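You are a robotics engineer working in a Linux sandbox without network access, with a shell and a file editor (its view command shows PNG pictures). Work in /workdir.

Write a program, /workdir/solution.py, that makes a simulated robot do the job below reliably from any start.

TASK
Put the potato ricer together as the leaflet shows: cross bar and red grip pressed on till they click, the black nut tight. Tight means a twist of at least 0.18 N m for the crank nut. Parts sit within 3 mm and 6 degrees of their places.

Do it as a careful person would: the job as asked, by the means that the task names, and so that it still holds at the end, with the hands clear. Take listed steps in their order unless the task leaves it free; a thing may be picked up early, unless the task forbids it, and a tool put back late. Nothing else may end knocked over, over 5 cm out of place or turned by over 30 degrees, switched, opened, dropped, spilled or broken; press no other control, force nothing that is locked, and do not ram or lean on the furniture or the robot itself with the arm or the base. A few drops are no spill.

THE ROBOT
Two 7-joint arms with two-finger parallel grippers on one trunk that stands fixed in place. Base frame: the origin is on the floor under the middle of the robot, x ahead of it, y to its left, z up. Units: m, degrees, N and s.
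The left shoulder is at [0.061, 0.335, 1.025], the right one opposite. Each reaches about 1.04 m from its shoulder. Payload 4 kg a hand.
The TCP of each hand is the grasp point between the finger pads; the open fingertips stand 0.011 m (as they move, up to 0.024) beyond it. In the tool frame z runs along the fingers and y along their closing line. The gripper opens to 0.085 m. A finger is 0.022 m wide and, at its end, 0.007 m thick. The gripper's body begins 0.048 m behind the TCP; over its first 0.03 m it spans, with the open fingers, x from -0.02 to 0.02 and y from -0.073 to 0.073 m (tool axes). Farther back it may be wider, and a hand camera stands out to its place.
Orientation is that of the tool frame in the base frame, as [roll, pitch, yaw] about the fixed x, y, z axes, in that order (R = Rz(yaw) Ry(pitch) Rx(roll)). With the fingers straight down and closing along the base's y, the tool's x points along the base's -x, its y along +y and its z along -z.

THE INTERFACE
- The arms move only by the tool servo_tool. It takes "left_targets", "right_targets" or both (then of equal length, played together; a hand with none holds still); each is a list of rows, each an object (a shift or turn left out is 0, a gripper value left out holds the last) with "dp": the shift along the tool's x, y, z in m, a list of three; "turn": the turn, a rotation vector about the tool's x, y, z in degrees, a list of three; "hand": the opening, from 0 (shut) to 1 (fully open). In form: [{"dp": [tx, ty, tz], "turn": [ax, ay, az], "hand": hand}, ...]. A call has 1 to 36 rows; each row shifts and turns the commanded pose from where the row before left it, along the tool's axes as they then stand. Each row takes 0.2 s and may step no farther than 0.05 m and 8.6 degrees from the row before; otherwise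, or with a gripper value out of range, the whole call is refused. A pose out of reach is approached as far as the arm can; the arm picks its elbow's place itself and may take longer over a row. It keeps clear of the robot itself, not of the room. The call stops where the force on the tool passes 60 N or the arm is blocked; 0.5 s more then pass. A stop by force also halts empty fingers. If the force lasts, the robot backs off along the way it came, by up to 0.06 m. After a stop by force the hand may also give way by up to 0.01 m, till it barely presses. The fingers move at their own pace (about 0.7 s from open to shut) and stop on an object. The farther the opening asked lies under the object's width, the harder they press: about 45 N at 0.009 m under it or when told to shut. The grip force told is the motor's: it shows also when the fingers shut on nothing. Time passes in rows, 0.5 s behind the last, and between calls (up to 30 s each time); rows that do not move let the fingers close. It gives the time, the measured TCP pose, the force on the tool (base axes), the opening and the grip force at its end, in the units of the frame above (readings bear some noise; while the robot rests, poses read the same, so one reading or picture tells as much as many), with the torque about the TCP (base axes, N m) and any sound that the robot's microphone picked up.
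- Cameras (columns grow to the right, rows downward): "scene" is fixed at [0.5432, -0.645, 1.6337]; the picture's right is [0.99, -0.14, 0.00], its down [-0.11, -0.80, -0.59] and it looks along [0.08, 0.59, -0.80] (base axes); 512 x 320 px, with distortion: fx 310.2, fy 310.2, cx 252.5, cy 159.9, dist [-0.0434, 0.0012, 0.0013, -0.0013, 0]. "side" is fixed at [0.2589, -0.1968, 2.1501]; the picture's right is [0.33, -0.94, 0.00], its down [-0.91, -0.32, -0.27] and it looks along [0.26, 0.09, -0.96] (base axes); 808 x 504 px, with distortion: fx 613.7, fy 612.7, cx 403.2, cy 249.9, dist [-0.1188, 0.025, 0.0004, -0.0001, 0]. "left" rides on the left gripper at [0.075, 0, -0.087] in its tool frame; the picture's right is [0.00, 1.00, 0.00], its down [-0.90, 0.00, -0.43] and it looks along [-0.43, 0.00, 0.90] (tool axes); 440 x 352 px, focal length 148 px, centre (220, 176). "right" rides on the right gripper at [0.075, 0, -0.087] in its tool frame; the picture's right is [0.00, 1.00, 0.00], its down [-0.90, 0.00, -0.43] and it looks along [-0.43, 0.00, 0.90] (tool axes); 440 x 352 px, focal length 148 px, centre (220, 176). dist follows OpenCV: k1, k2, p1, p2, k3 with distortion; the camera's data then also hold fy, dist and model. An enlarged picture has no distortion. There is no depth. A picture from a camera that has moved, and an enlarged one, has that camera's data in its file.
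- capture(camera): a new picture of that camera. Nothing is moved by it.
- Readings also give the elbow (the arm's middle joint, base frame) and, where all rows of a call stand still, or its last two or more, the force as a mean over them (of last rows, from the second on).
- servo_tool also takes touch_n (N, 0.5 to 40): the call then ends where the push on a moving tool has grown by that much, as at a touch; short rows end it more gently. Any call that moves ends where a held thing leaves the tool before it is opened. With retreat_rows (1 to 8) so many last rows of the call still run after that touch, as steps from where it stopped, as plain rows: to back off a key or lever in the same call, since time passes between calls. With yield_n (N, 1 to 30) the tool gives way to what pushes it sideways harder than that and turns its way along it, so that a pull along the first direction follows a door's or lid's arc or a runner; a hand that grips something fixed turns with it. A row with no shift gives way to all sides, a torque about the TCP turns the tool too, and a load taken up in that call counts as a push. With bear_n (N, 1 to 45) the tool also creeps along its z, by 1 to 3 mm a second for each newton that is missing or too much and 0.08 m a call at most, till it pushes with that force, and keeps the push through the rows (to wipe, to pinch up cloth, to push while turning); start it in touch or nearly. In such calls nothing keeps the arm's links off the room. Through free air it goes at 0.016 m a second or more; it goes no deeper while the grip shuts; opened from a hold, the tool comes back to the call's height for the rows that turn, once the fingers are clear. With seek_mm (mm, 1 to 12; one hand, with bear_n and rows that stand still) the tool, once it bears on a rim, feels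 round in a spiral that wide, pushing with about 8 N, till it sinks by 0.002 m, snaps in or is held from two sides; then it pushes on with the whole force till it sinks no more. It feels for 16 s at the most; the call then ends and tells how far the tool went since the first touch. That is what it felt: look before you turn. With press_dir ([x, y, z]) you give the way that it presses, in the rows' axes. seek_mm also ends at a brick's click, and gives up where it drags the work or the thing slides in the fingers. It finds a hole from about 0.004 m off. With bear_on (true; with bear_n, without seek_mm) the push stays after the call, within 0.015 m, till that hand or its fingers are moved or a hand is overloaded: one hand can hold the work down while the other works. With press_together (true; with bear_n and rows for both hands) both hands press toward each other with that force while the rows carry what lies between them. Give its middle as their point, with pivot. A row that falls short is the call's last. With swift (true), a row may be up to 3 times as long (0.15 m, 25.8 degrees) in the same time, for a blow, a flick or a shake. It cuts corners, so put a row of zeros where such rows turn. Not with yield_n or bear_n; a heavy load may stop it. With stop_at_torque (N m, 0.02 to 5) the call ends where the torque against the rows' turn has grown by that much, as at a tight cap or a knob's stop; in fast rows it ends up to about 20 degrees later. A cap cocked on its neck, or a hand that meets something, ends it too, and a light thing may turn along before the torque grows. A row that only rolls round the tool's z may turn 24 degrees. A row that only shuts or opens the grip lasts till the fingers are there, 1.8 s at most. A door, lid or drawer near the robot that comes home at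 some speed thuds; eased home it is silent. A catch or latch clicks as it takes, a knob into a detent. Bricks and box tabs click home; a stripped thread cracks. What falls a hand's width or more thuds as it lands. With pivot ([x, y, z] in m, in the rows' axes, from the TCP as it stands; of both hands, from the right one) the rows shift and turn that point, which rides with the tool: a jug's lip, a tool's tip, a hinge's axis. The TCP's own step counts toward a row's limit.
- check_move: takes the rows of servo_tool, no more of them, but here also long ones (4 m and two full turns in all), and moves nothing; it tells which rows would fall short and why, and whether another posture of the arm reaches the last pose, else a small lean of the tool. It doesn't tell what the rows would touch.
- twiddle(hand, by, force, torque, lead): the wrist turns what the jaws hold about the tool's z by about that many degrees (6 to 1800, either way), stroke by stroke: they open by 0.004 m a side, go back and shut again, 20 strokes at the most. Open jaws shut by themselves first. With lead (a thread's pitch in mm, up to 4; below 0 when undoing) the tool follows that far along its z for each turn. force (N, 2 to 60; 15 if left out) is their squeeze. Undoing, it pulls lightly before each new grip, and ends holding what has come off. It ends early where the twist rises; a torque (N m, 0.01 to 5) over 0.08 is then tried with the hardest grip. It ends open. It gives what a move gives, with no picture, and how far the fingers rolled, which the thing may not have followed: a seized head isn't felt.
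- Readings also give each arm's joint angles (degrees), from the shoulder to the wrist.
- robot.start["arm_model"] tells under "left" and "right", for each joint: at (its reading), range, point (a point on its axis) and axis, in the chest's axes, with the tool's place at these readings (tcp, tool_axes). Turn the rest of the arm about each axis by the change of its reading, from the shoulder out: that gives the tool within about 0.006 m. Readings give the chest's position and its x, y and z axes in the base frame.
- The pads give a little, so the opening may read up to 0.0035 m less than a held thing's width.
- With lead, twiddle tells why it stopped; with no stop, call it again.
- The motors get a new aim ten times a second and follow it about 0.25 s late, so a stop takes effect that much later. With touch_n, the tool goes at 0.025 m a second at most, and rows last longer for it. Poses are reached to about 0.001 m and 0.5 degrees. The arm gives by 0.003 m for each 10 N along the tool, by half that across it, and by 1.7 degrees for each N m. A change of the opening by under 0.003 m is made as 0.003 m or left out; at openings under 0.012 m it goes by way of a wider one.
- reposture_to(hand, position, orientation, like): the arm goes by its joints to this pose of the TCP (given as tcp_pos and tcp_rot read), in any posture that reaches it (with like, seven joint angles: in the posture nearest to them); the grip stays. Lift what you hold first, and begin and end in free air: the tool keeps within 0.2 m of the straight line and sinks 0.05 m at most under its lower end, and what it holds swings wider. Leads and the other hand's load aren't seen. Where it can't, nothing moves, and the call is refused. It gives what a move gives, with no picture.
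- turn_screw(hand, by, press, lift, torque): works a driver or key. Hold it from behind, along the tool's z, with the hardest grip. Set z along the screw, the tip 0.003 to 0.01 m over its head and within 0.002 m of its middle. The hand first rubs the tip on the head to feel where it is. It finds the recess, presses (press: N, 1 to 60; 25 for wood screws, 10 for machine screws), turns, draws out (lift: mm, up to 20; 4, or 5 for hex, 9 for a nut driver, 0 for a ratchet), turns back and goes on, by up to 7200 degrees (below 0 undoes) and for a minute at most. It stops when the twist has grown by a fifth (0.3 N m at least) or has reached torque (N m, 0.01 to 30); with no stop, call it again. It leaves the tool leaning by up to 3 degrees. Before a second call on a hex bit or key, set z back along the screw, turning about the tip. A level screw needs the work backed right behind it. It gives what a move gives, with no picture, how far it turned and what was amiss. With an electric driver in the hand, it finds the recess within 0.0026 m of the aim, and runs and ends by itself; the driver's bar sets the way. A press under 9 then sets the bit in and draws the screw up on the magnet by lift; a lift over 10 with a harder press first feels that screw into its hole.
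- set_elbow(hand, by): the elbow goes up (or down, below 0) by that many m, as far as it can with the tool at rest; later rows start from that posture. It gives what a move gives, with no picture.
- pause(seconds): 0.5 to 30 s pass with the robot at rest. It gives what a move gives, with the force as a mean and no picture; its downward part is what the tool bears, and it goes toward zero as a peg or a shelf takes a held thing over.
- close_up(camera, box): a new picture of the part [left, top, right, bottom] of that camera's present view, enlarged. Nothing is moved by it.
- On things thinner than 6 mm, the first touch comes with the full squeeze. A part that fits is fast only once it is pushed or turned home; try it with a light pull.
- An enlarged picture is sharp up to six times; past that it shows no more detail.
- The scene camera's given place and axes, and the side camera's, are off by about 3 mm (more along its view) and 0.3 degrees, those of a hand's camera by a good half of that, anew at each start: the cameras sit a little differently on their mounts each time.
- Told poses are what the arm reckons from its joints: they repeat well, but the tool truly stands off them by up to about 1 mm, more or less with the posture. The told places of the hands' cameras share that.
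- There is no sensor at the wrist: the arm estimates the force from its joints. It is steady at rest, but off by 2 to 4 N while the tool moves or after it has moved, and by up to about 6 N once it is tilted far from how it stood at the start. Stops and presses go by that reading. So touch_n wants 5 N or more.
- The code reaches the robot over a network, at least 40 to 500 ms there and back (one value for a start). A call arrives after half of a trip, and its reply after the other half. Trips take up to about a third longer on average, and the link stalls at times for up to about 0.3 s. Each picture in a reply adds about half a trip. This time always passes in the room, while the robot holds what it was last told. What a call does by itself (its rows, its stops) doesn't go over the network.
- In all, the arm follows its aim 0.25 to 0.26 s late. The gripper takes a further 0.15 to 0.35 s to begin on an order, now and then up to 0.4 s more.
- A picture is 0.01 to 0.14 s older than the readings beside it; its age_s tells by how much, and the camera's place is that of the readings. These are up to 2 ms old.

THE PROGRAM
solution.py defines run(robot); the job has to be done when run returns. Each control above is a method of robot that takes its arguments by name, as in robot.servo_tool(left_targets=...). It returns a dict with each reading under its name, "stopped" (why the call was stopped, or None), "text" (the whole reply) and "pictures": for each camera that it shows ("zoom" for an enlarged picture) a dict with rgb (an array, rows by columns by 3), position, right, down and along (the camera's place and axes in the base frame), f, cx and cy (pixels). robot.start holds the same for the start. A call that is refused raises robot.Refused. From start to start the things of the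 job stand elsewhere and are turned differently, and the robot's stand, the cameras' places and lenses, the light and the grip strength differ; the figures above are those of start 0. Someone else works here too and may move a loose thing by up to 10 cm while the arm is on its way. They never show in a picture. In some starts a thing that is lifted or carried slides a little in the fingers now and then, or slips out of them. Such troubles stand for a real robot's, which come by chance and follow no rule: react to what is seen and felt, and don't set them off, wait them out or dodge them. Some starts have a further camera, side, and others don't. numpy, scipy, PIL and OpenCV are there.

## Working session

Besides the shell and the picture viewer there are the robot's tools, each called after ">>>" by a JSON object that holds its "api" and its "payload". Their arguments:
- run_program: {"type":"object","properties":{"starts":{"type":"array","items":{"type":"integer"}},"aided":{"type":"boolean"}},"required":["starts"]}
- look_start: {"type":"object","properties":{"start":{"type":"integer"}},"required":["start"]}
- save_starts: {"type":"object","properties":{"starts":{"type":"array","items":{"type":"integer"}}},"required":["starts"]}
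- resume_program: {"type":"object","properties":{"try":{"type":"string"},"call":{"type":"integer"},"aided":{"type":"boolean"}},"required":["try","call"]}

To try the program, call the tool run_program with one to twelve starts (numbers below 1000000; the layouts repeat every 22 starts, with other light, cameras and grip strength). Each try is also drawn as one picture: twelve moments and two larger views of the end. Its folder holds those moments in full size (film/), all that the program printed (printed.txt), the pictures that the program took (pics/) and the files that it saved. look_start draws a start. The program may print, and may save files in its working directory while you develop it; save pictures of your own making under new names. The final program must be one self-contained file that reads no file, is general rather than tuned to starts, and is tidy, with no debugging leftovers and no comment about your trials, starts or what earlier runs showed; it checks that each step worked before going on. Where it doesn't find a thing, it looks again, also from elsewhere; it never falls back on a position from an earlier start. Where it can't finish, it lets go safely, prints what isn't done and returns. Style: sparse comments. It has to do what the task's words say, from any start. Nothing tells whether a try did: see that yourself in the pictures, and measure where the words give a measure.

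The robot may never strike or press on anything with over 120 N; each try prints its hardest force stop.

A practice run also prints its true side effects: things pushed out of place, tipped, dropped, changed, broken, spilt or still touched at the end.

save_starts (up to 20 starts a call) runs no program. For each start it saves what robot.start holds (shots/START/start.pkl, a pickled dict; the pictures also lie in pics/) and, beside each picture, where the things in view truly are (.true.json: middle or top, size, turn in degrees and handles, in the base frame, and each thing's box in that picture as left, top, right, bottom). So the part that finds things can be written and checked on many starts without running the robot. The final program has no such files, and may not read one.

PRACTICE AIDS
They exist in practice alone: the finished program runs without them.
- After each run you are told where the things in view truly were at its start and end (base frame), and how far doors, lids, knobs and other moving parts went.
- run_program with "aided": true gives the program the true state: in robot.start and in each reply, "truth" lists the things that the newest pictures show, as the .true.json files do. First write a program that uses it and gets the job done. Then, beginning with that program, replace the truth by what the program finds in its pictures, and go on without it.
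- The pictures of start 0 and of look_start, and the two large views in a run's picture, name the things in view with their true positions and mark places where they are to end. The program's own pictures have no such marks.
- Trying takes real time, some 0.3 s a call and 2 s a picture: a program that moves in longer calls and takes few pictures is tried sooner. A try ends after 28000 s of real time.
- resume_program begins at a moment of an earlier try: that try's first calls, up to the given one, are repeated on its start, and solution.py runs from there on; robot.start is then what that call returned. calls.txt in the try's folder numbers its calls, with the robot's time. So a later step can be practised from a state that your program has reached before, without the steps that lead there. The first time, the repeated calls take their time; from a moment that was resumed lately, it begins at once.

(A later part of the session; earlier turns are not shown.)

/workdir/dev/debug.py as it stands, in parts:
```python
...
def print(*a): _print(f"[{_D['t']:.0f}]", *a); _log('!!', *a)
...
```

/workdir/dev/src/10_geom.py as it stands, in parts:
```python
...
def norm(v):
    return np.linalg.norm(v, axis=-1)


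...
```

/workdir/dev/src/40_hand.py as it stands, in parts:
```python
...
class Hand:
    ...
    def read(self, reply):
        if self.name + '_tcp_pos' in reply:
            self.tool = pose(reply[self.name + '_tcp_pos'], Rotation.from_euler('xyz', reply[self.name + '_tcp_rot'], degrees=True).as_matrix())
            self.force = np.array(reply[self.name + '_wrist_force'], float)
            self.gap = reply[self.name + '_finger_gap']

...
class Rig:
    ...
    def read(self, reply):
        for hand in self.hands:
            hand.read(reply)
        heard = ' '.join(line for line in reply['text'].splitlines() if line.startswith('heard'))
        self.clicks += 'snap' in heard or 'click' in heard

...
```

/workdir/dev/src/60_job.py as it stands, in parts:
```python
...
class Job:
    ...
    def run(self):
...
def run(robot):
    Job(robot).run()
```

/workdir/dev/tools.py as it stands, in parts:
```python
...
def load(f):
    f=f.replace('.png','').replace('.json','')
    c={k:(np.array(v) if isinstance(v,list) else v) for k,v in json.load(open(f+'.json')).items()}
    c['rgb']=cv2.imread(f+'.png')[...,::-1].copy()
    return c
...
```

```bash
cd /workdir; f() { cut -c1-150 $1 | sed 's/ tilt 0.0\/0//'; }; f runs/022_start2/log.txt | sed -n '/plan nut/,$p' | head -75
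```

```text
[361|143] plan nut right cost 0.0 FINAL [ 0.681 -0.524  0.767] [-15.  -0.   0.] -> [ 0.643 -0.08   0.877] [21. -0.  0.] slide [0. 0.]
[371|149]   inspect nut [(0.57)] seen 1.00 err [-0.1  0.5  0. ] yaw -165.9 z [0.74, 0.758]
[378|154]   held nut 0.38 gain 0.03 gap 0.0296 d [-0.6  0.   0.8] rot 0.1 | nominal err [-0.3  0.2 -0. ] yaw -165.9 z [0.74, 0.758]
[384|157]   bowl moved 1.9 score 0.53 err [-0.  1.] yaw 0.4 z [0.74, 0.844]
[384|158]   sight paddle 0.35 seen 0.41 d [-2.5  0.1] err [-0.2  0.7  0.5] yaw 3.0 z [0.773, 0.882]
[384|159]   held nut 0.33 gain 0.00 gap 0.0296 d [-0.6 -0.1  1. ] rot 0.0 | nominal err [-0.2  0.1 -0.6] yaw -165.9 tilt 0.2/0 z [0.894, 0.912]
[390|162]    aligned [-0.12 -0.38 -0.1 ] 0.36deg
[392|163]    feel True f [-0.4  0.3  2.8] h -0.5
[392|164]   held nut 0.26 gain 0.01 gap 0.0296 d [-0.9  0.   0.9] rot -0.8 | nominal err [ 0.4  0.5 -0.5] yaw -166.0 tilt 0.4/0 z [0.876, 0.895]
[394|165]    bear 8 {} f [-1.6 -0.2  8. ] h -0.5
[398|168] pair right 100
[400|171]   bowl moved 0.9 score 0.58 err [-0.3  0.2] yaw 0.2 z [0.74, 0.844]
[400|172]   crank 0.48 0.50 ends [(0.48), (0.19), (0.17), (0.12)] err [ 2.5 -1.9  3. ] yaw -0.6 tilt 0.0/5 z [0.852, 0.888]
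[400|172]   nut right 0.42 err [-0.  -0.1  0. ] yaw -165.8 z [0.876, 0.895] crank 143.4 err [ 2.5 -1.9  3. ] yaw -0.6 tilt 0.0/5 z [0.852, 
[402|173] pair right 99
[429|184]    swing -106 t7 twist 0.02 [0.2 0.1 0.3] tq -0.12 
[448|189]    swing -106 t7 twist 0.00 [-0.1  0.3 -0.1] tq -0.09 
[466|194]    swing -106 t7 twist -0.00 [ 0.  -0.1  0.2] tq -0.07 
[476|199]    * stopped in row 3 (right hand): the torque grew by the amount asked; the commanded pose is now the measured one
[476|199]    swing -214 t7 twist 0.03 [ 0.5 -0.1  0.4] tq 0.03 STOP
[494|206]    * stopped in row 18 (right hand): the torque grew by the amount asked; the commanded pose is now the measured on
[494|206]    swing 19 t7 twist 0.01 [0.1 0.1 0. ] tq -0.01 STOP
[499|207]    swing -106 t7 twist 0.03 [0.3 0.3 0. ] tq 0.03 
[517|212]    swing -106 t7 twist 0.02 [0.3 0.  0.1] tq 0.04 
[539|218]    swing -106 t7 twist -0.02 [-0.3  0.1  0.1] tq -0.08 
[556|223]    swing -106 t7 twist -0.02 [ 0.  -0.7 -0.4] tq -0.17 
[574|228]    swing -106 t7 twist 0.02 [ 0.3 -0.1  0. ] tq -0.08 
[590|234]    * stopped in row 19 (right hand): the torque grew by the amount asked; the commanded pose is now the measured on
[590|234]    swing 9 t7 twist 0.02 [0.3 0.1 0.8] tq 0.04 STOP
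[594|235]    * stopped in row 11 (right hand): the torque grew by the amount asked; the commanded pose is now the measured on
[594|235]    swing -70 t7 twist 0.01 [ 0.4 -0.6  0.6] tq 0.07 STOP
[596|236]    * stopped in row 5 (right hand): the torque grew by the amount asked; the commanded pose is now the measured one
[596|236]    swing -94 t7 twist 0.04 [0.5 0.1 1.9] tq -0.07 STOP
[597|237]    * stopped in row 3 (right hand): the torque grew by the amount asked; the commanded pose is now the measured one
[597|237]    swing -103 t7 twist 0.04 [0.5 0.5 0.6] tq -0.08 STOP
[599|238]    * stopped in row 4 (right hand): the torque grew by the amount asked; the commanded pose is now the measured one
[599|238]    swing -106 t7 twist 0.09 [ 1.4 -0.5  0.3] tq 0.12 STOP
[609|243]    * stopped in row 3 (right hand): the torque grew by the amount asked; the commanded pose is now the measured one
[609|243]    swing -212 t7 twist -0.03 [-0.5  0.6 -0.3] tq 0.04 STOP
[622|250]    * stopped in row 3 (right hand): the torque grew by the amount asked; the commanded pose is now the measured one
[622|250]    swing -218 t7 twist 0.03 [ 0.4 -0.2  1.5] tq -0.03 STOP
[634|257]    * stopped in row 3 (right hand): the torque grew by the amount asked; the commanded pose is now the measured one
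[634|257]    swing -215 t7 twist -0.06 [-0.9  0.7 -0.4] tq -0.12 STOP
[649|264] !! Trying again: the nut does not get tight.
[654|269] truth {'arm': ([0.638, -0.048, 0.872], 97.0, 0), 'grip': ([0.648, 0.179, 0.753], -172.0, 85)}
[654|269] survey 4 {'bowl': ([0.643, -0.08], -96, 0), 'grip': ([0.627, 0.18], 180, 83)}
[654|269] pair right 144
[660|271]   bowl moved 0.8 score 0.44 err [-1.   1.7] yaw -0.0 z [0.74, 0.844]
[660|272]   crank 0.40 0.46 ends [(0.4), (0.19), (0.14), (0.14)] err [-0.3 -1.8  1. ] yaw -0.0 z [0.858, 0.887]
[660|272]   nut right 0.32 err [-1.   0.4  0. ] yaw 12.7 z [0.87, 0.889] crank 97.0 err [-0.3 -1.8  1. ] yaw -0.0 tilt 0.0/0 z [0.858, 0.88
[663|273] pair right 129
[690|282]    swing -106 t0 twist -0.01 [-0.1 -0.1 -0.2] tq 0.03 
[700|287]    * stopped in row 4 (right hand): the torque grew by the amount asked; the commanded pose is now the measured one
[700|287]    swing -277 t0 twist 0.00 [0.  0.  0.1] tq 0.04 STOP
[715|294]    * stopped in row 5 (right hand): the torque grew by the amount asked; the commanded pose is now the measured one
[715|294]    swing -285 t0 twist -0.01 [-0.2 -0.1  0.1] tq -0.14 STOP
[733|303]    * stopped in row 9 (right hand): the torque grew by the amount asked; the commanded pose is now the measured one
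[733|303]    swing 44 t0 twist 0.04 [-0.1  0.8 -1.3] tq -0.03 STOP
[734|304]    * stopped in row 4 (right hand): the torque grew by the amount asked; the commanded pose is now the measured one
[734|304]    swing 24 t0 twist -0.11 [ 0.2 -2.4 -1.7] tq -0.18 STOP
[736|305]    * stopped in row 3 (right hand): the torque grew by the amount asked; the commanded pose is now the measured one
[736|305]    swing 18 t0 twist -0.03 [-0.1 -0.6 -1. ] tq 0.07 STOP
[737|306]    * stopped in row 3 (right hand): the torque grew by the amount asked; the commanded pose is now the measured one
[737|306]    swing 9 t0 twist -0.11 [-1.1 -1.  -1.7] tq -0.17 STOP
[738|307]    * stopped in row 3 (right hand): the torque grew by the amount asked; the commanded pose is now the measured one
[738|307]    swing 0 t0 twist -0.12 [-1.1 -1.4 -1.8] tq 0.03 STOP
[739|308]    * stopped in row 3 (right hand): the torque grew by the amount asked; the commanded pose is now the measured one
[739|308]    swing -8 t0 twist -0.06 [-0.3 -1.2 -1.2] tq -0.06 STOP
[741|309]    * stopped in row 3 (right hand): the torque grew by the amount asked; the commanded pose is now the measured one
[741|309]    swing -18 t0 twist -0.01 [ 0.4 -1.1 -0.6] tq -0.02 STOP
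[742|310]    * stopped in row 3 (right hand): the torque grew by the amount asked; the commanded pose is now the measured one
[742|310]    swing -28 t0 twist -0.08 [-0.9 -0.7 -1.2] tq 0.11 STOP
[744|311]    * stopped in row 4 (right hand): the torque grew by the amount asked; the commanded pose is now the measured one
[744|311]    swing -45 t0 twist -0.21 [-3.3  0.1  0.9] tq -0.12 STOP
[747|312]    swing -106 t0 twist 0.04 [ 0.8 -0.6 -1.2] tq -0.1 
```

```bash
cd /workdir; f() { cut -c1-150 $1 | sed 's/ tilt 0.0\/0//'; }; f runs/022_start6/log.txt | sed -n '/pair/,$p' | grep -v "twist -*0.0[0-3].* tq -*0.[0-9]* $" | head -50;  f runs/022_start4/log.txt | sed -n '/pair/,$p' | grep -v "twist -*0.0[0-3].* tq -*0.[0-9]* $" | head -40
```

```text
[440|206] pair left -135
[443|209]   bowl moved 3.0 score 0.43 err [0.8 1.4] yaw 0.6 z [0.74, 0.844]
[443|210]   crank 0.46 0.46 ends [(0.46), (0.22), (0.17), (0.14)] err [ 2.2 -0.2  3. ] yaw -0.4 tilt 0.0/5 z [0.852, 0.888]
[443|210]   nut left 0.36 err [ 0.3  1.3 -0. ] yaw 42.7 z [0.877, 0.895] crank 151.6 err [ 2.2 -0.2  3. ] yaw -0.4 tilt 0.0/5 z [0.852, 0.8
[446|211] pair left -135
[500|232]    * stopped in row 3 (left hand): the torque grew by the amount asked; the commanded pose is now the measured one
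[500|232]    swing -271 t0 twist -0.01 [ 0.1  0.  -0.2] tq 0.04 STOP
[624|270]    swing -109 t0 twist 0.07 [-0.7  0.8  0.7] tq -0.02 
[642|275]    swing -109 t0 twist 0.10 [-0.5  1.6  0.5] tq -0.1 
[653|280]    * stopped in row 4 (left hand): the torque grew by the amount asked; the commanded pose is now the measured one
[653|280]    swing 80 t0 twist -0.02 [0.4 0.1 0.1] tq -0.11 STOP
[656|281]    * stopped in row 7 (left hand): the torque grew by the amount asked; the commanded pose is now the measured one
[656|281]    swing 55 t0 twist -0.03 [0.7 0.2 0.3] tq 0.16 STOP
[664|285]    swing -45 t0 twist -0.07 [ 1.2 -0.1 -0.1] tq -0.09 
[668|286]    swing -70 t0 twist -0.08 [ 1.  -0.4  0.1] tq 0.03 
[670|287]    swing -95 t0 twist -0.09 [ 1.2 -0.4 -0.5] tq 0.01 
[672|288]    swing -109 t0 twist -0.05 [1.  0.1 0. ] tq 0.03 
[693|297]    * stopped in row 4 (left hand): the torque grew by the amount asked; the commanded pose is now the measured one
[693|297]    swing -16 t0 twist 0.09 [-1.2  0.5  1.9] tq 0.0 STOP
[694|298]    * stopped in row 3 (left hand): the torque grew by the amount asked; the commanded pose is now the measured one
[694|298]    swing -26 t0 twist 0.08 [0.  1.9 1.8] tq -0.08 STOP
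[696|299]    * stopped in row 3 (left hand): the torque grew by the amount asked; the commanded pose is now the measured one
[696|299]    swing -41 t0 twist 0.08 [-0.3  1.3  1.3] tq -0.15 STOP
[697|300]    * stopped in row 3 (left hand): the torque grew by the amount asked; the commanded pose is now the measured one
[697|300]    swing -46 t0 twist 0.06 [-0.1  1.3  2.5] tq 0.01 STOP
[700|301]    swing -71 t0 twist 0.14 [-0.6  2.3  1.7] tq 0.1 
[702|302]    swing -89 t0 twist 0.17 [-0.7  2.9  1.5] tq 0.18 
[704|303]    swing -104 t0 twist 0.21 [-1.   3.3  1.8] tq 0.15 
[706|304]    swing -109 t0 twist 0.20 [-0.8  3.3  1.7] tq 0.22 
[716|309]    * stopped in row 3 (left hand): the torque grew by the amount asked; the commanded pose is now the measured one
[716|309]    swing 94 t0 twist -0.08 [-0.3 -2.1  1.6] tq -0.03 STOP
[717|310]    * stopped in row 3 (left hand): the torque grew by the amount asked; the commanded pose is now the measured one
[717|310]    swing 85 t0 twist -0.10 [-0.5 -2.4  1.3] tq -0.05 STOP
[719|311]    * stopped in row 3 (left hand): the torque grew by the amount asked; the commanded pose is now the measured one
[719|311]    swing 77 t0 twist 0.13 [-2.7 -0.1  2. ] tq -0.06 STOP
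[720|312]    * stopped in row 3 (left hand): the torque grew by the amount asked; the commanded pose is now the measured one
[720|312]    swing 68 t0 twist -0.02 [-1.  -1.3  1.9] tq -0.08 STOP
[722|313]    * stopped in row 3 (left hand): the torque grew by the amount asked; the commanded pose is now the measured one
[722|313]    swing 60 t0 twist -0.08 [-0.2 -1.5 -0.3] tq 0.09 STOP
[723|314]    * stopped in row 4 (left hand): the torque grew by the amount asked; the commanded pose is now the measured one
[723|314]    swing 48 t0 twist -0.09 [-0.3 -1.8  1.2] tq -0.19 STOP
[724|315]    * stopped in row 3 (left hand): the torque grew by the amount asked; the commanded pose is now the measured one
[724|315]    swing 43 t0 twist 0.14 [-2.6  0.6 -0.2] tq -0.03 STOP
[726|316]    * stopped in row 3 (left hand): the torque grew by the amount asked; the commanded pose is now the measured one
[726|316]    swing 36 t0 twist -0.01 [-3.  -2.   2.5] tq 0.01 STOP
[727|317]    * stopped in row 3 (left hand): the torque grew by the amount asked; the commanded pose is now the measured one
[727|317]    swing 27 t0 twist 0.01 [-2.  -1.   2.4] tq -0.19 STOP
[728|318]    * stopped in row 3 (left hand): the torque grew by the amount asked; the commanded pose is now the measured one
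[728|318]    swing 20 t0 twist 0.08 [-1.2  0.7  1.7] tq -0.07 STOP
[730|319]    * stopped in row 3 (left hand): the torque grew by the amount asked; the commanded pose is now the measured one
[349|170] pair left -136
[356|174]   bowl moved 0.6 score 0.55 err [-1.4 -0.4] yaw -0.0 z [0.74, 0.844]
[356|175]   crank 0.50 0.48 ends [(0.5), (0.24), (0.2), (0.13)] err [ 2.3 -1.9  3. ] yaw -0.6 tilt 0.0/5 z [0.851, 0.888]
[356|175]   nut left 0.34 err [-0.1  0.  -0. ] yaw -166.5 z [0.877, 0.895] crank 150.4 err [ 2.3 -1.9  3. ] yaw -0.6 tilt 0.0/5 z [0.851, 0
[359|176] pair left -151
[399|193]    * stopped in row 20 (left hand): the torque grew by the amount asked; the commanded pose is now the measured one
[399|193]    swing -66 t0 twist 0.00 [-0.2 -0.1  0. ] tq -0.03 STOP
[413|199]    * stopped in row 7 (left hand): the torque grew by the amount asked; the commanded pose is now the measured one
[413|199]    swing 37 t0 twist -0.01 [ 0.1 -0.1 -0.1] tq 0.02 STOP
[463|215]    * stopped in row 10 (left hand): the torque grew by the amount asked; the commanded pose is now the measured one
[463|215]    swing 16 t0 twist -0.00 [0.1 0.  0. ] tq 0.08 STOP
[485|221]    swing -119 t0 twist 0.04 [-0.3  0.4  0.1] tq 0.01 
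[512|231]    * stopped in row 7 (left hand): the torque grew by the amount asked; the commanded pose is now the measured one
[512|231]    swing 36 t0 twist -0.01 [ 0.1 -0.1  0. ] tq -0.05 STOP
[516|232]    * stopped in row 10 (left hand): the torque grew by the amount asked; the commanded pose is now the measured one
[516|232]    swing -36 t0 twist 0.00 [0. 0. 0.] tq 0.09 STOP
[553|243]    swing -119 t0 twist 0.05 [-0.6  0.4 -0.1] tq -0.01 
[582|253]    * stopped in row 12 (left hand): the torque grew by the amount asked; the commanded pose is now the measured one
[582|253]    swing 3 t0 twist 0.15 [-1.6  1.4  0.7] tq -0.05 STOP
[585|254]    swing -15 t0 twist 0.30 [-2.9  3.   1.1] tq 0.11 
[595|261]   bowl moved 1.1 score 0.47 err [-0.9 -1.4] yaw 0.2 z [0.74, 0.844]
[595|262]   crank 0.50 0.49 ends [(0.5), (0.22), (0.19), (0.16)] err [1.3 1.3 0. ] yaw 0.4 z [0.859, 0.887]
[595|262]   nut left 0.35 err [-1.   0.1 -0. ] yaw 164.1 z [0.871, 0.889] crank -140.6 err [1.3 1.3 0. ] yaw 0.4 tilt 0.0/0 z [0.859, 0.887
[610|272]   bowl moved 2.1 score 0.65 err [-1.7  0.6] yaw -0.0 z [0.74, 0.844]
[610|273]   crank 0.51 0.54 ends [(0.51), (0.24), (0.2), (0.12)] err [0.5 0.6 0. ] yaw -0.1 z [0.859, 0.887]
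[610|273]   nut left 0.47 err [-0.8  0.8 -0. ] yaw -166.5 z [0.871, 0.889] crank 179.9 err [0.5 0.6 0. ] yaw -0.1 tilt 0.0/0 z [0.859, 0.88
[610|273] plan grip right cost 32.5 stage [ 0.826 -0.017  0.764] [ 90.  65. -10.] -> [0.634 0.334 0.752] [ 75.  65. -10.] slide [0. 0.]
[623|277]   inspect grip [(0.23), (0.5)] seen 1.00 err [ 0.2 -1.2  1. ] yaw -1.1 tilt 83.0/85 z [0.738, 0.769]
[623|277] !! Trying again: no hand can get at the grip.
[633|283] truth {'arm': ([0.636, 0.0, 0.873], 180.0, 0), 'grip': ([0.83, -0.005, 0.753], -102.0, 85)}
[633|283] survey 4 {'bowl': ([0.669, 0.001], -90, 0), 'grip': ([0.839, 0.01], 60, 83)}
[633|283] plan grip right cost 32.5 stage [ 0.826 -0.018  0.764] [ 90.  65. -10.] -> [0.634 0.334 0.752] [ 75.  65. -10.] slide [0. 0.]
[644|286]   inspect grip [(0.23), (0.5)] seen 1.00 err [-0.3 -2.3  1. ] yaw -0.9 tilt 83.0/85 z [0.738, 0.769]
[644|286] !! Trying again: no hand can get at the grip.
[652|291] truth {'arm': ([0.636, 0.0, 0.873], 180.0, 0), 'grip': ([0.83, -0.005, 0.753], -102.0, 85)}
[652|291] survey 4 {'bowl': ([0.669, 0.001], -90, 0), 'grip': ([0.838, 0.01], 65, 83)}
[652|291] plan grip right cost 24.2 stage [ 0.825 -0.026  0.766] [65. 60. 10.] -> [0.634 0.334 0.752] [45. 60. 10.] slide [0. 0.]
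[662|293]   inspect grip [(0.22), (0.47)] seen 0.92 err [-0.2 -1.7  1. ] yaw -1.1 tilt 83.0/85 z [0.738, 0.769]
[662|293] !! Trying again: no hand can get at the grip.
[669|298] truth {'arm': ([0.636, 0.0, 0.873], 180.0, 0), 'grip': ([0.83, -0.005, 0.753], -102.0, 85)}
```

```bash
cd /workdir; ls -l --time-style=+%T runs/022*/log.txt | awk '{print $6,$7}' | tr '\n' ' '; echo; grep -H "!!\|heard" runs/022*/log.txt | grep -v "no free way\|fell short\|no hand" | cut -c1-130; echo; grep -h "held" runs/022*/log.txt | grep -v "left the" | awk '{ if ($6>0.05) print }' | cut -c1-160; echo; sed -n '/plan bar/,$p' runs/022_start0/log.txt | cut -c1-170 | head -8
```

```text
13:36:28 runs/022_start0/log.txt 13:26:44 runs/022_start10/log.txt 13:26:48 runs/022_start11/log.txt 13:22:03 runs/022_start16/log.txt 14:55:51 runs/022_start2/log.txt 13:26:43 runs/022_start20/log.txt 13:26:47 runs/022_start3/log.txt 13:47:17 runs/022_start4/log.txt 13:07:08 runs/022_start5/log.txt 14:38:44 runs/022_start6/log.txt 13:26:49 runs/022_start8/log.txt 13:07:07 runs/022_start9/log.txt 
runs/022_start0/log.txt:[251|98] !! clicks 0 twist 0 cpu 152
runs/022_start16/log.txt:[22|19] !! Trying again: the disc slipped out of the right hand.
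runs/022_start16/log.txt:[38|33] !! Trying again: the disc slipped out of the right hand.
runs/022_start16/log.txt:[39|34] !! Trying again: the part slipped out of the right hand.
runs/022_start2/log.txt:[318|113]    * heard: snap
runs/022_start2/log.txt:[649|264] !! Trying again: the nut does not get tight.
runs/022_start2/log.txt:[2945|1272] !! clicks 1 twist 0.12 cpu 150
runs/022_start4/log.txt:[263|114]    * heard: snap
runs/022_start4/log.txt:[698|309] !! clicks 1 twist 0.3 cpu 179
runs/022_start6/log.txt:[324|141]    * heard: snap
runs/022_start6/log.txt:[2321|1035] !! Trying again: the nut does not get tight.
runs/022_start6/log.txt:[2337|1046] !! clicks 1 twist 0.22 cpu 154

[21|17]   held disc 0.46 gain 0.08 gap 0.014 d [ 0.1 -0.5  1. ] rot -0.9 | nominal err [-0.6 -0.6 -0.5] yaw 87.0 tilt 0.0/0 z [0.74, 0.763]
[42|24]    * the right tool went since the first touch: [0.0006, 0.0008, -0.0065] | stopped in row 4 (right hand): it sank and bears again, or is held from two 
[181|67]   held spring 0.34 gain 0.10 gap 0.0172 d [-1.3 -0.3  1.1] rot -3.7 | nominal err [-0.3 -1.  -1.5] yaw -8.6 tilt 0.0/0 z [0.74, 0.781]
[59|28]   held disc 0.49 gain 0.15 gap 0.014 d [-0.8  0.6 -0.7] rot -0.9 | nominal err [-0.3  0.2 -1.1] yaw -68.3 tilt 0.8/0 z [0.77, 0.793]
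[64|30]   held disc 0.50 gain 0.15 gap 0.0135 d [-0.6 -0.2 -0.6] rot 1.2 | nominal err [-0.   0.3 -1. ] yaw 77.4 tilt 0.1/0 z [0.77, 0.793]
[221|70]   held spring 0.37 gain 0.07 gap 0.0169 d [-1.3  0.1  1.3] rot -2.2 | nominal err [-0.4  0.6 -1.5] yaw 178.6 tilt 0.0/0 z [0.74, 0.781]
[273|82]    * the right tool went since the first touch: [-0.0026, -0.0004, -0.0577] | stopped in row 4 (right hand): it sank and bears again, or is held from t
[340|128]   held crank 0.39 gain 0.11 gap 0.0221 d [-2.8  0.4  4.9] rot 0.9 | nominal err [-0.1  2.   0. ] yaw -0.3 tilt 0.0/0 z [0.74, 0.768]
[28|17]   held disc 0.53 gain 0.14 gap 0.014 d [-0.5 -0.6  1.4] rot -1.0 | nominal err [-1.1  0.  -0.5] yaw -106.0 tilt 0.0/0 z [0.74, 0.763]
[22|17]   held disc 0.55 gain 0.11 gap 0.0141 d [-0.5  0.   1.3] rot -0.9 | nominal err [-0.4 -0.2 -0.5] yaw 118.8 tilt 0.0/0 z [0.74, 0.763]
[189|66]   held spring 0.44 gain 0.08 gap 0.0168 d [-1.1 -0.1  0.1] rot -3.3 | nominal err [-0.  -0.5 -1.5] yaw -70.6 tilt 0.0/0 z [0.74, 0.781]
[285|130]   held crank 0.44 gain 0.06 gap 0.022 d [-1.2  0.1  2.5] rot 1.1 | nominal err [-1.2 -0.8  0. ] yaw -0.6 tilt 0.0/0 z [0.74, 0.768]
[342|164]    * the right tool went since the first touch: [-0.0022, 0.0041, -0.005] | stopped in row 4 (right hand): it sank and bears again, or is held from tw
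[22|16]   held disc 0.53 gain 0.11 gap 0.0141 d [-0.3 -0.3  1.3] rot -1.0 | nominal err [-0.8 -0.1 -0.5] yaw 80.9 tilt 0.0/0 z [0.74, 0.763]
[46|24]    * the right tool went since the first touch: [0.0007, -0.0016, -0.0067] | stopped in row 4 (right hand): it sank and bears again, or is held from two
[46|25]   held disc 0.45 gain 0.12 gap 0.0137 d [-1.  -0.4  0.9] rot -1.5 | nominal err [-0.8  0.2 -0.2] yaw 78.5 tilt 0.3/0 z [0.77, 0.793]
[195|67]   held spring 0.36 gain 0.09 gap 0.0167 d [-0.7  0.   1. ] rot -4.3 | nominal err [-1.2 -0.1 -1.5] yaw 150.8 tilt 0.0/0 z [0.74, 0.781]
[201|72]   held spring 0.35 gain 0.07 gap 0.0167 d [-1.4 -0.3  2.2] rot -0.5 | nominal err [-0.7  0.1 -0.9] yaw 151.0 tilt 0.2/0 z [0.895, 0.936]
[242|95]   held bar 0.61 gain 0.36 gap 0.0217 d [ 0.2 -0.3  2.4] rot -0.6 | nominal err [-1.2  0.4 -0. ] yaw -179.9 tilt 0.0/0 z [0.74, 0.764]
[343|156]   held crank 0.39 gain 0.07 gap 0.022 d [-2.5 -0.2  4.4] rot 2.6 | nominal err [-1.   1.6  0. ] yaw -1.1 tilt 0.0/0 z [0.74, 0.768]
[401|187]   held nut 0.36 gain 0.10 gap 0.0296 d [-0.7 -0.1  1.8] rot 0.0 | nominal err [-0.3  0.6  0. ] yaw 43.6 tilt 0.0/0 z [0.74, 0.758]
[25|20]   held disc 0.50 gain 0.12 gap 0.014 d [-0.  -0.3  1.4] rot -0.9 | nominal err [-1.6  2.2 -0.5] yaw -102.0 tilt 0.0/0 z [0.74, 0.763]
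[37|28]   held disc 0.46 gain 0.06 gap 0.014 d [-0.5 -0.4  1.2] rot -1.2 | nominal err [-2.3  1.5  0.4] yaw -102.8 tilt 0.2/0 z [0.77, 0.793]
[140|66]   held spring 0.36 gain 0.14 gap 0.0172 d [-0.1 -0.3  1.1] rot -2.4 | nominal err [-1.9  1.1 -1.5] yaw -53.6 tilt 0.0/0 z [0.74, 0.781]
[26|17]   held disc 0.54 gain 0.11 gap 0.0141 d [-0.5 -0.4  1.4] rot -0.5 | nominal err [-0.3  0.4 -0.5] yaw 85.3 tilt 0.0/0 z [0.74, 0.763]

[226|85] plan bar left cost 9.9 stage [0.657 0.085 0.77 ] [-92.  30.   0.] -> [ 0.64 -0.3   0.74] [-30.  30.   0.] slide [-0.04  0.07]
[236|90]   inspect bar [(0.68), (0.6)] seen 0.52 err [-0.8  1.   0. ] yaw 179.7 tilt 0.0/0 z [0.74, 0.764]
[243|95]   held bar 0.67 gain 0.04 gap 0.022 d [-0.6  0.3  1.7] rot 1.0 | nominal err [ 0.1  1.  -0. ] yaw 179.7 tilt 0.0/0 z [0.74, 0.764]
[250|97]    feel False f [ 1.9 -1.1 -1.4] h -91.9
[251|98] !! Trying again: the left hand has no free way.
[251|98] !! Trying again: the left hand has no free way.
[251|98] !! Trying again: the left hand has no free way.
[251|98] !! Trying again: the left hand has no free way.
```

```bash
cd /workdir
cat dev/t6.py; cat dev/lay.py | head -30; python dev/lay.py | cut -c1-200
```

```text
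from lib import *
class FR: pass
def fake(s):
    r=FR(); r.start=pickle.load(open(f'/workdir/shots/{s}/start.pkl','rb')); return r
def seats(name,B,crank_yaw):
    p=at(B[:3,3],PARTS[name].seat); y=yaw_of(B)
    if name=='bar': return [(upright(p,y),0),(upright(p,y+180),0)]
    if name=='crank': return [(upright(p,crank_yaw),0),(upright(p,crank_yaw+180),0)]
    if name=='paddle': return [(upright(p,crank_yaw+a),(wrap(a,180)/40)**2) for a in HEADINGS]
    if name=='grip': p=p+CRANK_RADIUS*unit(min((y+a for a in(30,150,270)),key=lambda a:abs(wrap(a-150))))
    return [(upright(p,a),0) for a in HEADINGS]
if __name__=='__main__':
  for s in [int(a) for a in sys.argv[1:]] or range(22):
    rig=Rig(fake(s)); L=tname(layout(s)); P={n:tpose(n,t) for n,t in L.items()}; B=P['bowl']; o=f'{s:2d}'; t0=time.time()
    P['grip']=upright(at(L['grip']['centre'],0),L['grip']['yaw'])@resting('grip',tipped(83))
    cy=bearing(B[:3,3]-rig.hands[0].shoulder)
    leaf=(Model(plain=[[(x, y, z) for x, z in ((-3, 0), (178, 272), (250, 0)) for y in (-200,200)]]),upright((.90,0,TABLE),0))
    for n in PARTS:
        o+=f' |{n[:2]}'
        for k in range(4):
            pl=Planner(rig.hands,n,[(MODELS[m],T) for m,T in P.items() if m!=n]+[leaf],seats(n,B,cy),[])
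            try: m,fin=pl.plan(P[n],lambda p:p[:,0]-.46)
            except Trouble as e: o+=' FAIL'; break
            a=tool_angles(m.grasp.tool[:3,:3],0)
            o+=f" {m.hand.name[0]}{a[1]:.0f}{'R' if abs(a[2])>3 else ''}:{m.cost:.0f}"+('s' if norm(m.slide) else '')+('' if fin else '>')
            P[n]=m.goal
            if fin: break
    print(o,f'{time.time()-t0:.0f}s')
import json,glob,numpy as np
def layout(s):
    T={}
    for f in glob.glob(f'/workdir/shots/{s}/pics/*.true.json'):
        for t in json.load(open(f))['things']: T[t['name'].split()[-1]]=t
    b=T['bowl']; a=np.radians(b['yaw'])
    b['axis']=np.array(b['centre'])+0.0497*np.array([np.cos(a),np.sin(a),0])+0.0083*np.array([-np.sin(a),np.cos(a),0])
    return T
if __name__=='__main__':
    for s in range(24):
        T=layout(s); o=f'{s:2d} '
        for n in 'bowl disc paddle spring nut bar arm grip'.split():
            t=T.get(n)
            if not t: o+=n[:2]+' -- | '; continue
            c=t.get('axis',t['centre']); o+=f"{n[:2]} {c[0]*100:.0f} {c[1]*100:3.0f}"+(f" {t['yaw']:4.0f}" if n in('bowl','bar','arm','grip') else '')+' | '
        print(o)
    print([layout(s).get('leaflet') for s in (0,1,2)])
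 0 bo 70  -6 -110 | di 59 -35 | pa 76 -29 | sp 76 -39 | nu 53 -14 | ba 66   6  -92 | ar 67  27   75 | gr 88  23   33 | 
 1 bo 65   7  -95 | di 61 -13 | pa 72 -30 | sp 52 -31 | nu 75 -18 | ba 55  30  -84 | ar 68  50    4 | gr 87  32  -24 | 
 2 bo 65  -8  -95 | di 57 -27 | pa 76 -34 | sp 52 -39 | nu 68 -52 | ba 82   6  104 | ar 75  24   89 | gr 65  18 -172 | 
 3 bo 67   0   86 | di 54 -30 | pa 74 -30 | sp 54 -42 | nu 67 -44 | ba 63  28   79 | ar 73  25  108 | gr 83  12   -7 | 
 4 bo 67   0  -90 | di 61 -25 | pa 78 -38 | sp 63 -34 | nu 72 -16 | ba 52  22   82 | ar 75  35 -145 | gr 83  -0 -102 | 
 5 bo 67  -5  -87 | di 56 -28 | pa 72 -27 | sp 67 -41 | nu 81 -11 | ba 62  21  -14 | ar 74  33 -139 | gr 57  32  -87 | 
 6 bo 66  -0  -85 | di 55 -35 | pa 64 -19 | sp 79 -28 | nu 50 -16 | ba 58  14  -97 | ar 70  33  172 | gr 82   8  -98 | 
 7 bo 63   2  -91 | di 62 -46 | pa 75 -24 | sp 63 -18 | nu 78  -6 | ba 60  27  -98 | ar 75  30   69 | gr 54  30  128 | 
 8 bo 73  -9   -9 | di 75 -50 | pa 75 -29 | sp 64 -29 | nu 67 -39 | ba 62  18  -14 | ar 75  30   99 | gr 84  12  130 | 
 9 bo 66   7  -88 | di 60 -13 | pa 76 -16 | sp 52  -1 | nu 68 -30 | ba 51  20   89 | ar 67  35  -15 | gr 82  24  -12 | 
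10 bo 67   5  -90 | di 56 -16 | pa 75 -14 | sp 60 -27 | nu 74 -35 | ba 53  14   88 | ar 58  28  172 | gr 86  21  115 | 
11 bo 71   1    0 | di 67 -18 | pa 83 -22 | sp 74 -37 | nu 59 -33 | ba 62  29  -77 | ar 76  20  137 | gr 78  37 -172 | 
12 bo 66   0  -90 | di 63 -22 | pa 78 -28 | sp 85 -40 | nu 62 -38 | ba 62  33  107 | ar 73  28   11 | gr 78  40  153 | 
13 bo 70  11  -84 | di 68 -13 | pa 77 -31 | sp 55 -12 | nu 54 -17 | ba 63  48   77 | ar 53  22   96 | gr 81  38  177 | 
14 bo 68   7  -88 | di 56 -15 | pa 73 -25 | sp 60 -36 | nu 62 -28 | ba 56  40  114 | ar 85  38    8 | gr 67  46   30 | 
15 bo 66  -2  180 | di 58 -22 | pa 74 -18 | sp 67 -36 | nu 57 -33 | ba 67  14  173 | ar 71  28  -29 | gr 66  39 -137 | 
16 bo 63  -6  -95 | di 60 -38 | pa 77 -34 | sp 58 -20 | nu 78  -1 | ba 62  10  -80 | ar 72  40   71 | gr 72  22   18 | 
17 bo 68   7  -97 | di 63 -14 | pa 57 -32 | sp 80 -31 | nu 50  -7 | ba 66  26  -50 | ar 52  31   88 | gr 64  42  132 | 
18 bo 70   5 -110 | di 56 -18 | pa 83 -19 | sp 73 -19 | nu 68 -34 | ba 61  39 -105 | ar 70  37   71 | gr 52  19 -134 | 
19 bo 69   2  -92 | di 55 -19 | pa 83 -22 | sp 71 -26 | nu 72 -19 | ba 54  12   84 | ar 64  30 -160 | gr 55  34  -38 | 
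20 bo 67  -1  -84 | di 55 -21 | pa 72 -31 | sp 50   2 | nu 62 -36 | ba 81  27  -92 | ar 74  41 -177 | gr 73  29  179 | 
21 bo 64 -13  -97 | di 56 -35 | pa 75 -35 | sp 56 -48 | nu 73 -48 | ba 72  32  -92 | ar 60  14   90 | gr 73  12  -76 | 
22 bo 70  -6 -110 | di 59 -35 | pa 76 -29 | sp 76 -39 | nu 53 -14 | ba 66   6  -92 | ar 67  27   75 | gr 88  23   33 | 
23 bo 65   7  -95 | di 61 -13 | pa 72 -30 | sp 52 -31 | nu 75 -18 | ba 55  30  -84 | ar 68  50    4 | gr 87  32  -24 | 
[None, None, None]
```

```bash
cd /workdir; ls runs | tr '\n' ' '; echo; grep -n -B6 -A3 "left the tool" runs/010_start7/printed.txt | cut -c1-200 | head -30; tail -12 runs/010_start7/calls.txt | cut -c1-160; sed -n 17,21p runs/022_start16/calls.txt | cut -c1-200; grep -l "left the tool" runs/*/printed.txt
```

```text
003_start0 004_start13 005_start7 006_start7 007_start7 008_start7 009_start7 010_start7 011_start7 012_start7 013_start7 014_start7 015_start7 016_start7 017_start7 018_start0 018_start16 018_start6 018_start7 019_start0 019_start1 019_start10 019_start2 019_start3 019_start4 019_start5 019_start6 019_start7 019_start8 019_start9 020_start1 020_start7 021_start1 021_start7 022_start0 022_start10 022_start11 022_start16 022_start2 022_start20 022_start3 022_start4 022_start5 022_start6 022_start8 022_start9 
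1-   T bar [0.626, 0.021, 0.845] -91.0 0 [0.833, 0.857]
2-   T paddle [0.626, 0.022, 0.827] 92.0 0 [0.773, 0.882]
3-arm held l 91.9 [0.7334 0.2703 0.7667] [69.1 -0.   0.2] f [-1.1 -0.3  0.6] tq [-0.12 -0.03 -0.02] gap 0.022 36.7 
4-   T arm [0.746, 0.303, 0.754] 68.0 0 [0.74, 0.768]
5:!! go [0.66 0.2  0.93] l 94.5 [0.6779 0.2174 0.9126] [69.1  0.2  0.2] f [-2.7 -0.6  0.3] tq [ 0.15 -0.42  0.  ] gap 0.0 26.8 heard: thud | stopped in row 4 (left hand): the held thing left the tool;
6-   T arm [0.724, 0.27, 0.754] 63.0 0 [0.74, 0.768]
7-   T paddle [0.626, 0.022, 0.827] 92.0 0 [0.773, 0.882]
8-arm down l 102.5 [0.6263 0.0217 0.9064] [-87.8   0.3   0.5] f [-1.6 -1.   1.3] tq [ 0.02 -0.17  0.17] gap 0.0 26.6 stopped in row 12 (left hand): touch
85 122.0 s servo_tool
86 123.2 s servo_tool
87 124.6 s servo_tool
88 124.7 s close_up
89 125.6 s servo_tool
90 126.6 s servo_tool
91 128.0 s servo_tool
92 129.7 s servo_tool
93 132.3 s servo_tool
94 132.4 s close_up
95 135.6 s servo_tool
96 135.7 s close_up
17 17.9 s servo_tool
18 18.7 s servo_tool
19 20.0 s servo_tool
20 20.1 s close_up
21 21.1 s servo_tool
runs/010_start7/printed.txt
```

```bash
cd /workdir; cat > dev/p1.py <<'E'
import cProfile,pstats,sys
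sys.argv=['x','0','4']
cProfile.run(open('dev/t6.py').read(),'/tmp/p.out')
pstats.Stats('/tmp/p.out').sort_stats('cumtime').print_stats(22)
E
PYTHONPATH=dev python dev/p1.py | cut -c1-130 | grep -v "^$"
```

```text
Traceback (most recent call last):
  File "/workdir/dev/p1.py", line 3, in <module>
    cProfile.run(open('dev/t6.py').read(),'/tmp/p.out')
    ~~~~~~~~~~~~^^^^^^^^^^^^^^^^^^^^^^^^^^^^^^^^^^^^^^^
  File "<string>", line 1, in <module>
  File "/workdir/dev/lib.py", line 2, in <module>
    for f in sorted(glob.glob('/workdir/dev/src/*.py')): exec(compile(open(f).read(),f,'exec'))
                                                         ~~~~^^^^^^^^^^^^^^^^^^^^^^^^^^^^^^^^^^
  File "/workdir/dev/src/10_geom.py", line 6, in <module>
    import cv2
ModuleNotFoundError: No module named 'cv2'
```

```bash
cd /workdir/dev; python -m cProfile -o /tmp/p.out t6.py 0 4; python -c "
import pstats; pstats.Stats('/tmp/p.out').sort_stats('cumtime').print_stats(24)" | cut -c1-130 | grep -v "^$\|importlib\|exec"
```

```text
 0 |di r10:1 |pa r10:0 |sp r10:0 |ba l10:8s> r10:1 |cr l20:2 |nu r10:0 |gr l40:9> l10:0 2s
 4 |di r10:1 |pa r10:0 |sp r10:0 |ba r20:1 |cr l10:0 |nu r10:0 |gr r65:27> l-30:8> l-0:0 4s
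Tue Dec 29 14:59:46 2026    /tmp/p.out
         2626114 function calls (2573914 primitive calls) in 6.841 seconds
   Ordered by: cumulative time
   List reduced from 2271 to 24 due to restriction <24>
   ncalls  tottime  percall  cumtime  percall filename:lineno(function)
        1    0.002    0.002    6.853    6.853 t6.py:1(<module>)
       18    0.026    0.001    5.717    0.318 /workdir/dev/src/50_plan.py:191(plan)
      111    0.178    0.002    5.659    0.051 /workdir/dev/src/50_plan.py:147(best)
     8633    1.697    0.000    2.860    0.000 /workdir/dev/src/50_plan.py:84(room)
      871    0.027    0.000    2.487    0.003 /workdir/dev/src/50_plan.py:132(taking)
     2123    0.007    0.000    1.808    0.001 /workdir/dev/src/50_plan.py:100(room_along)
61917/24374    0.014    0.000    1.762    0.000 {built-in method builtins.min}
     9885    0.023    0.000    1.755    0.000 /workdir/dev/src/50_plan.py:102(<genexpr>)
      111    0.051    0.000    1.220    0.011 /workdir/dev/src/50_plan.py:57(grasps)
    32604    0.207    0.000    1.124    0.000 /workdir/dev/src/50_plan.py:27(pinch)
    48247    1.006    0.000    1.006    0.000 {method 'reduce' of 'numpy.ufunc' objects}
     8172    0.006    0.000    0.876    0.000 {method 'sum' of 'numpy.ndarray' objects}
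      111    0.002    0.000    0.863    0.008 /workdir/dev/src/50_plan.py:105(way_out)
        1    0.000    0.000    0.862    0.862 /workdir/dev/lib.py:1(<module>)
     2497    0.634    0.000    0.835    0.000 /workdir/dev/src/50_plan.py:96(part_room)
      291    0.001    0.000    0.766    0.003 /workdir/dev/src/50_plan.py:107(clear_above)
      349    0.001    0.000    0.765    0.002 {built-in method builtins.all}
```

```bash
cd /workdir; cat > dev/moved.py <<'E'
import pickle,glob,sys,numpy as np
for run in sys.argv[1:]:
    last={}
    for f in sorted(glob.glob(run+'/dbg*.pkl')):
        d=pickle.load(open(f,'rb')); held=[h[2][0] for h in d['hands'] if h[2]]
        for n,t in d['truth'].items():
            m={'arm':'crank'}.get(n,n); c=np.array(t['centre'])
            if n in last and np.linalg.norm(c-last[n][0])>.006 and m not in held and m not in d['fitted']: print(run[5:],n,last[n][0],last[n][1],'->',c,t['yaw'],t['tilt'],f[-24:])
            last[n]=(c,f[-24:])
E
python dev/moved.py runs/021* runs/022*; sed -n '/plan crank/,/plan nut/p' runs/022_start6/log.txt | cut -c1-200; sed -n '/plan spring/,/plan bar/p' runs/022_start2/log.txt | cut -c1-200
```

```text
021_start1 grip [0.62  0.339 0.779] t1/dbg_030_held_grip.pkl -> [0.621 0.34  0.759] 75.0 0 t1/dbg_031_insp_grip.pkl
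021_start7 grip [0.535 0.296 0.753] /dbg_012_held_spring.pkl -> [0.525 0.233 0.753] 18.0 85 rt7/dbg_013_insp_bar.pkl
021_start7 grip [0.619 0.32  0.773] t7/dbg_031_held_grip.pkl -> [0.619 0.319 0.753] 130.0 85 t7/dbg_032_insp_grip.pkl
021_start7 grip [ 0.56  -0.119  0.78 ] t7/dbg_034_held_grip.pkl -> [ 0.558 -0.118  0.759] 33.0 0 t7/dbg_035_insp_grip.pkl
022_start6 bar [0.62  0.462 0.772] rt6/dbg_018_held_bar.pkl -> [0.62  0.462 0.752] 1.0 0 rt6/dbg_019_insp_bar.pkl
022_start6 bowl [0.646 0.047 0.792] rt6/dbg_022_held_bar.pkl -> [0.639 0.05  0.792] -86.0 0 rt6/dbg_023_held_bar.pkl
[329|146] plan crank left cost 1.1 FINAL [0.733 0.323 0.768] [-8. 10.  0.] -> [ 0.659 -0.001  0.859] [-28.  10.   0.] slide [0. 0.]
[333|149]   inspect crank [(0.42), (0.29), (0.42)] seen 0.70 err [-1.1  0.9  0. ] yaw -0.1 tilt 0.0/0 z [0.74, 0.768]
[343|156]   held crank 0.39 gain 0.07 gap 0.022 d [-2.5 -0.2  4.4] rot 2.6 | nominal err [-1.   1.6  0. ] yaw -1.1 tilt 0.0/0 z [0.74, 0.768]
[350|160]   bowl moved 10.0 score 0.47 err [-1.5  1.3] yaw -0.1 tilt 0.0/0 z [0.74, 0.844]
[350|161]   sight paddle 0.32 seen 1.00 d [ 0.5 -0.5] err [0.1 1.6 0.5] yaw -179.8 tilt 0.0/0 z [0.773, 0.882]
[350|162]   held crank 0.41 gain 0.00 gap 0.022 d [-2.7 -0.2  4.4] rot 2.5 | nominal err [-0.2  1.1  0.3] yaw -1.1 tilt 0.1/0 z [0.894, 0.922]
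[356|166]    aligned [ 0.53 -0.24 -0.4 ] 0.60deg
[358|167]    feel True f [-1.4  1.2 -0.4] h 11.7
[376|168]    * the left tool went since the first touch: [-0.0012, 0.0024, 0.0003]
[376|168]    bear 10 {'seek_mm': 3} f [-2.1 -8.2  8.9] h -0.1
[379|172]   held crank 0.37 gain 0.01 gap 0.022 d [-2.6 -0.2  3.6] rot 2.0 | nominal err [-0.2  1.4  0.5] yaw -1.4 tilt 1.0/1 z [0.859, 0.888]
[381|173]    bear 8 {} f [-1.7 -6.8  6.6] h 0.1
[389|179] plan nut left cost 0.1 FINAL [ 0.5   -0.153  0.768] [-45.  10.   0.] -> [0.651 0.002 0.877] [-30.  10.   0.] slide [0. 0.]
[149|61] plan spring right cost 0.0 FINAL [ 0.521 -0.39   0.784] [ 0. -0.  0.] -> [ 0.643 -0.079  0.801] [30. -0.  0.] slide [0. 0.]
[153|63]   inspect spring [(0.4)] seen 1.00 err [-0.4  0.5 -0.5] yaw 175.6 tilt 0.0/0 z [0.74, 0.781]
[221|70]   held spring 0.37 gain 0.07 gap 0.0169 d [-1.3  0.1  1.3] rot -2.2 | nominal err [-0.4  0.6 -1.5] yaw 178.6 tilt 0.0/0 z [0.74, 0.781]
[258|74]   bowl moved 0.7 score 0.43 err [-0.9 -0.2] yaw -0.0 tilt 0.0/0 z [0.74, 0.844]
[258|75]   sight paddle 0.27 seen 1.00 d [0.6 0.7] err [-0.4  0.1  0.5] yaw -0.1 tilt 0.0/0 z [0.773, 0.882]
[258|76]   held spring 0.41 gain 0.00 gap 0.0164 d [-1.   0.3  1.5] rot -1.8 | nominal err [-0.8 -0.5 -2. ] yaw 177.9 tilt 0.2/0 z [0.895, 0.937]
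[263|80]    aligned [-0.54  0.4   0.1 ] 0.45deg
[266|81]    feel True f [ 0.  -0.5  3. ] h 56.6
[273|82]    * the right tool went since the first touch: [-0.0026, -0.0004, -0.0577] | stopped in row 4 (right hand): it sank and bears again, or is held from two sides; the commanded pose is now t
[273|82]    bear 10 {'seek_mm': 3} f [-0.4 -1.   2. ] h -1.0
[273|83]   held spring 0.28 gain 0.02 gap 0.0164 d [-1.5  0.2  1. ] rot -2.8 | nominal err [-0.7  0.4 -1.5] yaw 177.9 tilt 0.3/0 z [0.801, 0.842]
[275|84]    bear 8 {} f [-1.9 -1.7  7.6] h -1.0
[280|88] plan bar left cost 5.5 FINAL [0.814 0.072 0.769] [-76.  40.   0.] -> [ 0.644 -0.079  0.834] [-96.  40.   0.] slide [0. 0.]
```

```bash
cd /workdir; sed -n '/plan bar/,/plan crank/p' runs/022_start6/log.txt | cut -c1-200;  grep -h "feel\|first touch" runs/022*/log.txt | grep "h [0-9]*\.[0-9]" | grep -v "h [012]\.\|h -" | cut -c1-100
```

```text
[224|84] plan bar left cost 8.2 stage [0.58  0.145 0.78 ] [-15.  -0.   0.] -> [0.62 0.46 0.74] [82. -0.  0.] slide [-0.01  0.02]
[233|88]   inspect bar [(0.63), (0.64)] seen 0.68 err [-1.3  0.9  0. ] yaw -179.9 tilt 0.0/0 z [0.74, 0.764]
[242|95]   held bar 0.61 gain 0.36 gap 0.0217 d [ 0.2 -0.3  2.4] rot -0.6 | nominal err [-1.2  0.4 -0. ] yaw -179.9 tilt 0.0/0 z [0.74, 0.764]
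[246|97]    feel False f [ 1.  -1.4  3.3] h -91.5
[255|101]   held bar 0.43 gain 0.00 gap 0.0217 d [ 0.  -0.4  2.7] rot -1.2 | nominal err [ 0.7 -2.   0.6] yaw -179.6 tilt 0.2/0 z [0.76, 0.785]
[259|103]    feel True f [-1.1  0.1  0.9] h -94.1
[261|105] plan bar left cost 0.9 FINAL [0.619 0.46  0.77 ] [ 0. 10.  0.] -> [ 0.658 -0.001  0.834] [-85.  10.   0.] slide [0. 0.]
[265|108]   inspect bar [(0.7), (0.67)] seen 0.55 err [-0.3  0.3  0. ] yaw 179.6 tilt 0.0/0 z [0.74, 0.764]
[274|114]   held bar 0.59 gain 0.03 gap 0.022 d [-0.6 -0.5  1.3] rot -0.3 | nominal err [-0.3 -0.2 -0. ] yaw 179.6 tilt 0.0/1 z [0.74, 0.764]
[281|117]   bowl moved 3.7 score 0.51 err [0.3 1.6] yaw 0.3 tilt 0.0/0 z [0.74, 0.844]
[281|118]   sight paddle 0.23 seen 1.00 d [-1.9 -1.8] err [0.8 1.1 0.5] yaw -179.0 tilt 0.0/0 z [0.773, 0.882]
[281|119]   held bar 0.53 gain -0.00 gap 0.022 d [-1.1 -0.5  1.5] rot 0.2 | nominal err [-0.5  0.3 -0.6] yaw 179.5 tilt 0.3/0 z [0.882, 0.907]
[287|123]    aligned [-0.2 -0.5 -0.4] 0.45deg
[290|124]    feel True f [-2.2 -2.1  4.3] h 9.5
[302|125]    * the left tool went since the first touch: [-0.0089, 0.0031, -0.0002]
[302|125]    bear 10 {'seek_mm': 3} f [ 3.9 -4.2  9.3] h -0.3
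[306|129]   held bar 0.45 gain 0.02 gap 0.022 d [-0.5 -0.6  1. ] rot 2.2 | nominal err [-0.6  0.6  0. ] yaw 179.5 tilt 0.9/0 z [0.834, 0.859]
[308|130]    bear 18 {} f [-0.7 -2.  16.7] h -0.4
[318|138]    aligned [ 0.27  0.31 -0.45] 0.32deg
[320|139]    feel True f [-1.6  0.9  3.1] [ 0.6528 -0.0037  0.8836]
[322|140]    bear 22 {} f [-7.   1.2 22.5] [ 0.653  -0.004   0.8831]
[324|141]    * heard: snap
[324|141]    bear 32 {} f [-9.7  6.  31.8] [ 0.6527 -0.0037  0.8822]
[329|146] plan crank left cost 1.1 FINAL [0.733 0.323 0.768] [-8. 10.  0.] -> [ 0.659 -0.001  0.859] [-28.  10.   0.] slide [0. 0.]
[33|23]    feel True f [ 0.6 -0.7  0.9] h 6.4
[196|77]    feel True f [ 0.4 -0.3  0.9] h 56.0
[39|25]    feel True f [-1.2  0.2  0.7] h 3.9
[32|26]    feel True f [-0.2 -0.2  3.1] h 4.5
[266|81]    feel True f [ 0.  -0.5  3. ] h 56.6
[334|163]    feel True f [1.9 1.  1.9] h 4.8
[35|23]    feel True f [0.5 1.4 0.7] h 6.4
[290|124]    feel True f [-2.2 -2.1  4.3] h 9.5
[358|167]    feel True f [-1.4  1.2 -0.4] h 11.7
[413|197]    feel True f [-1.8  0.3  3.5] h 3.9
```

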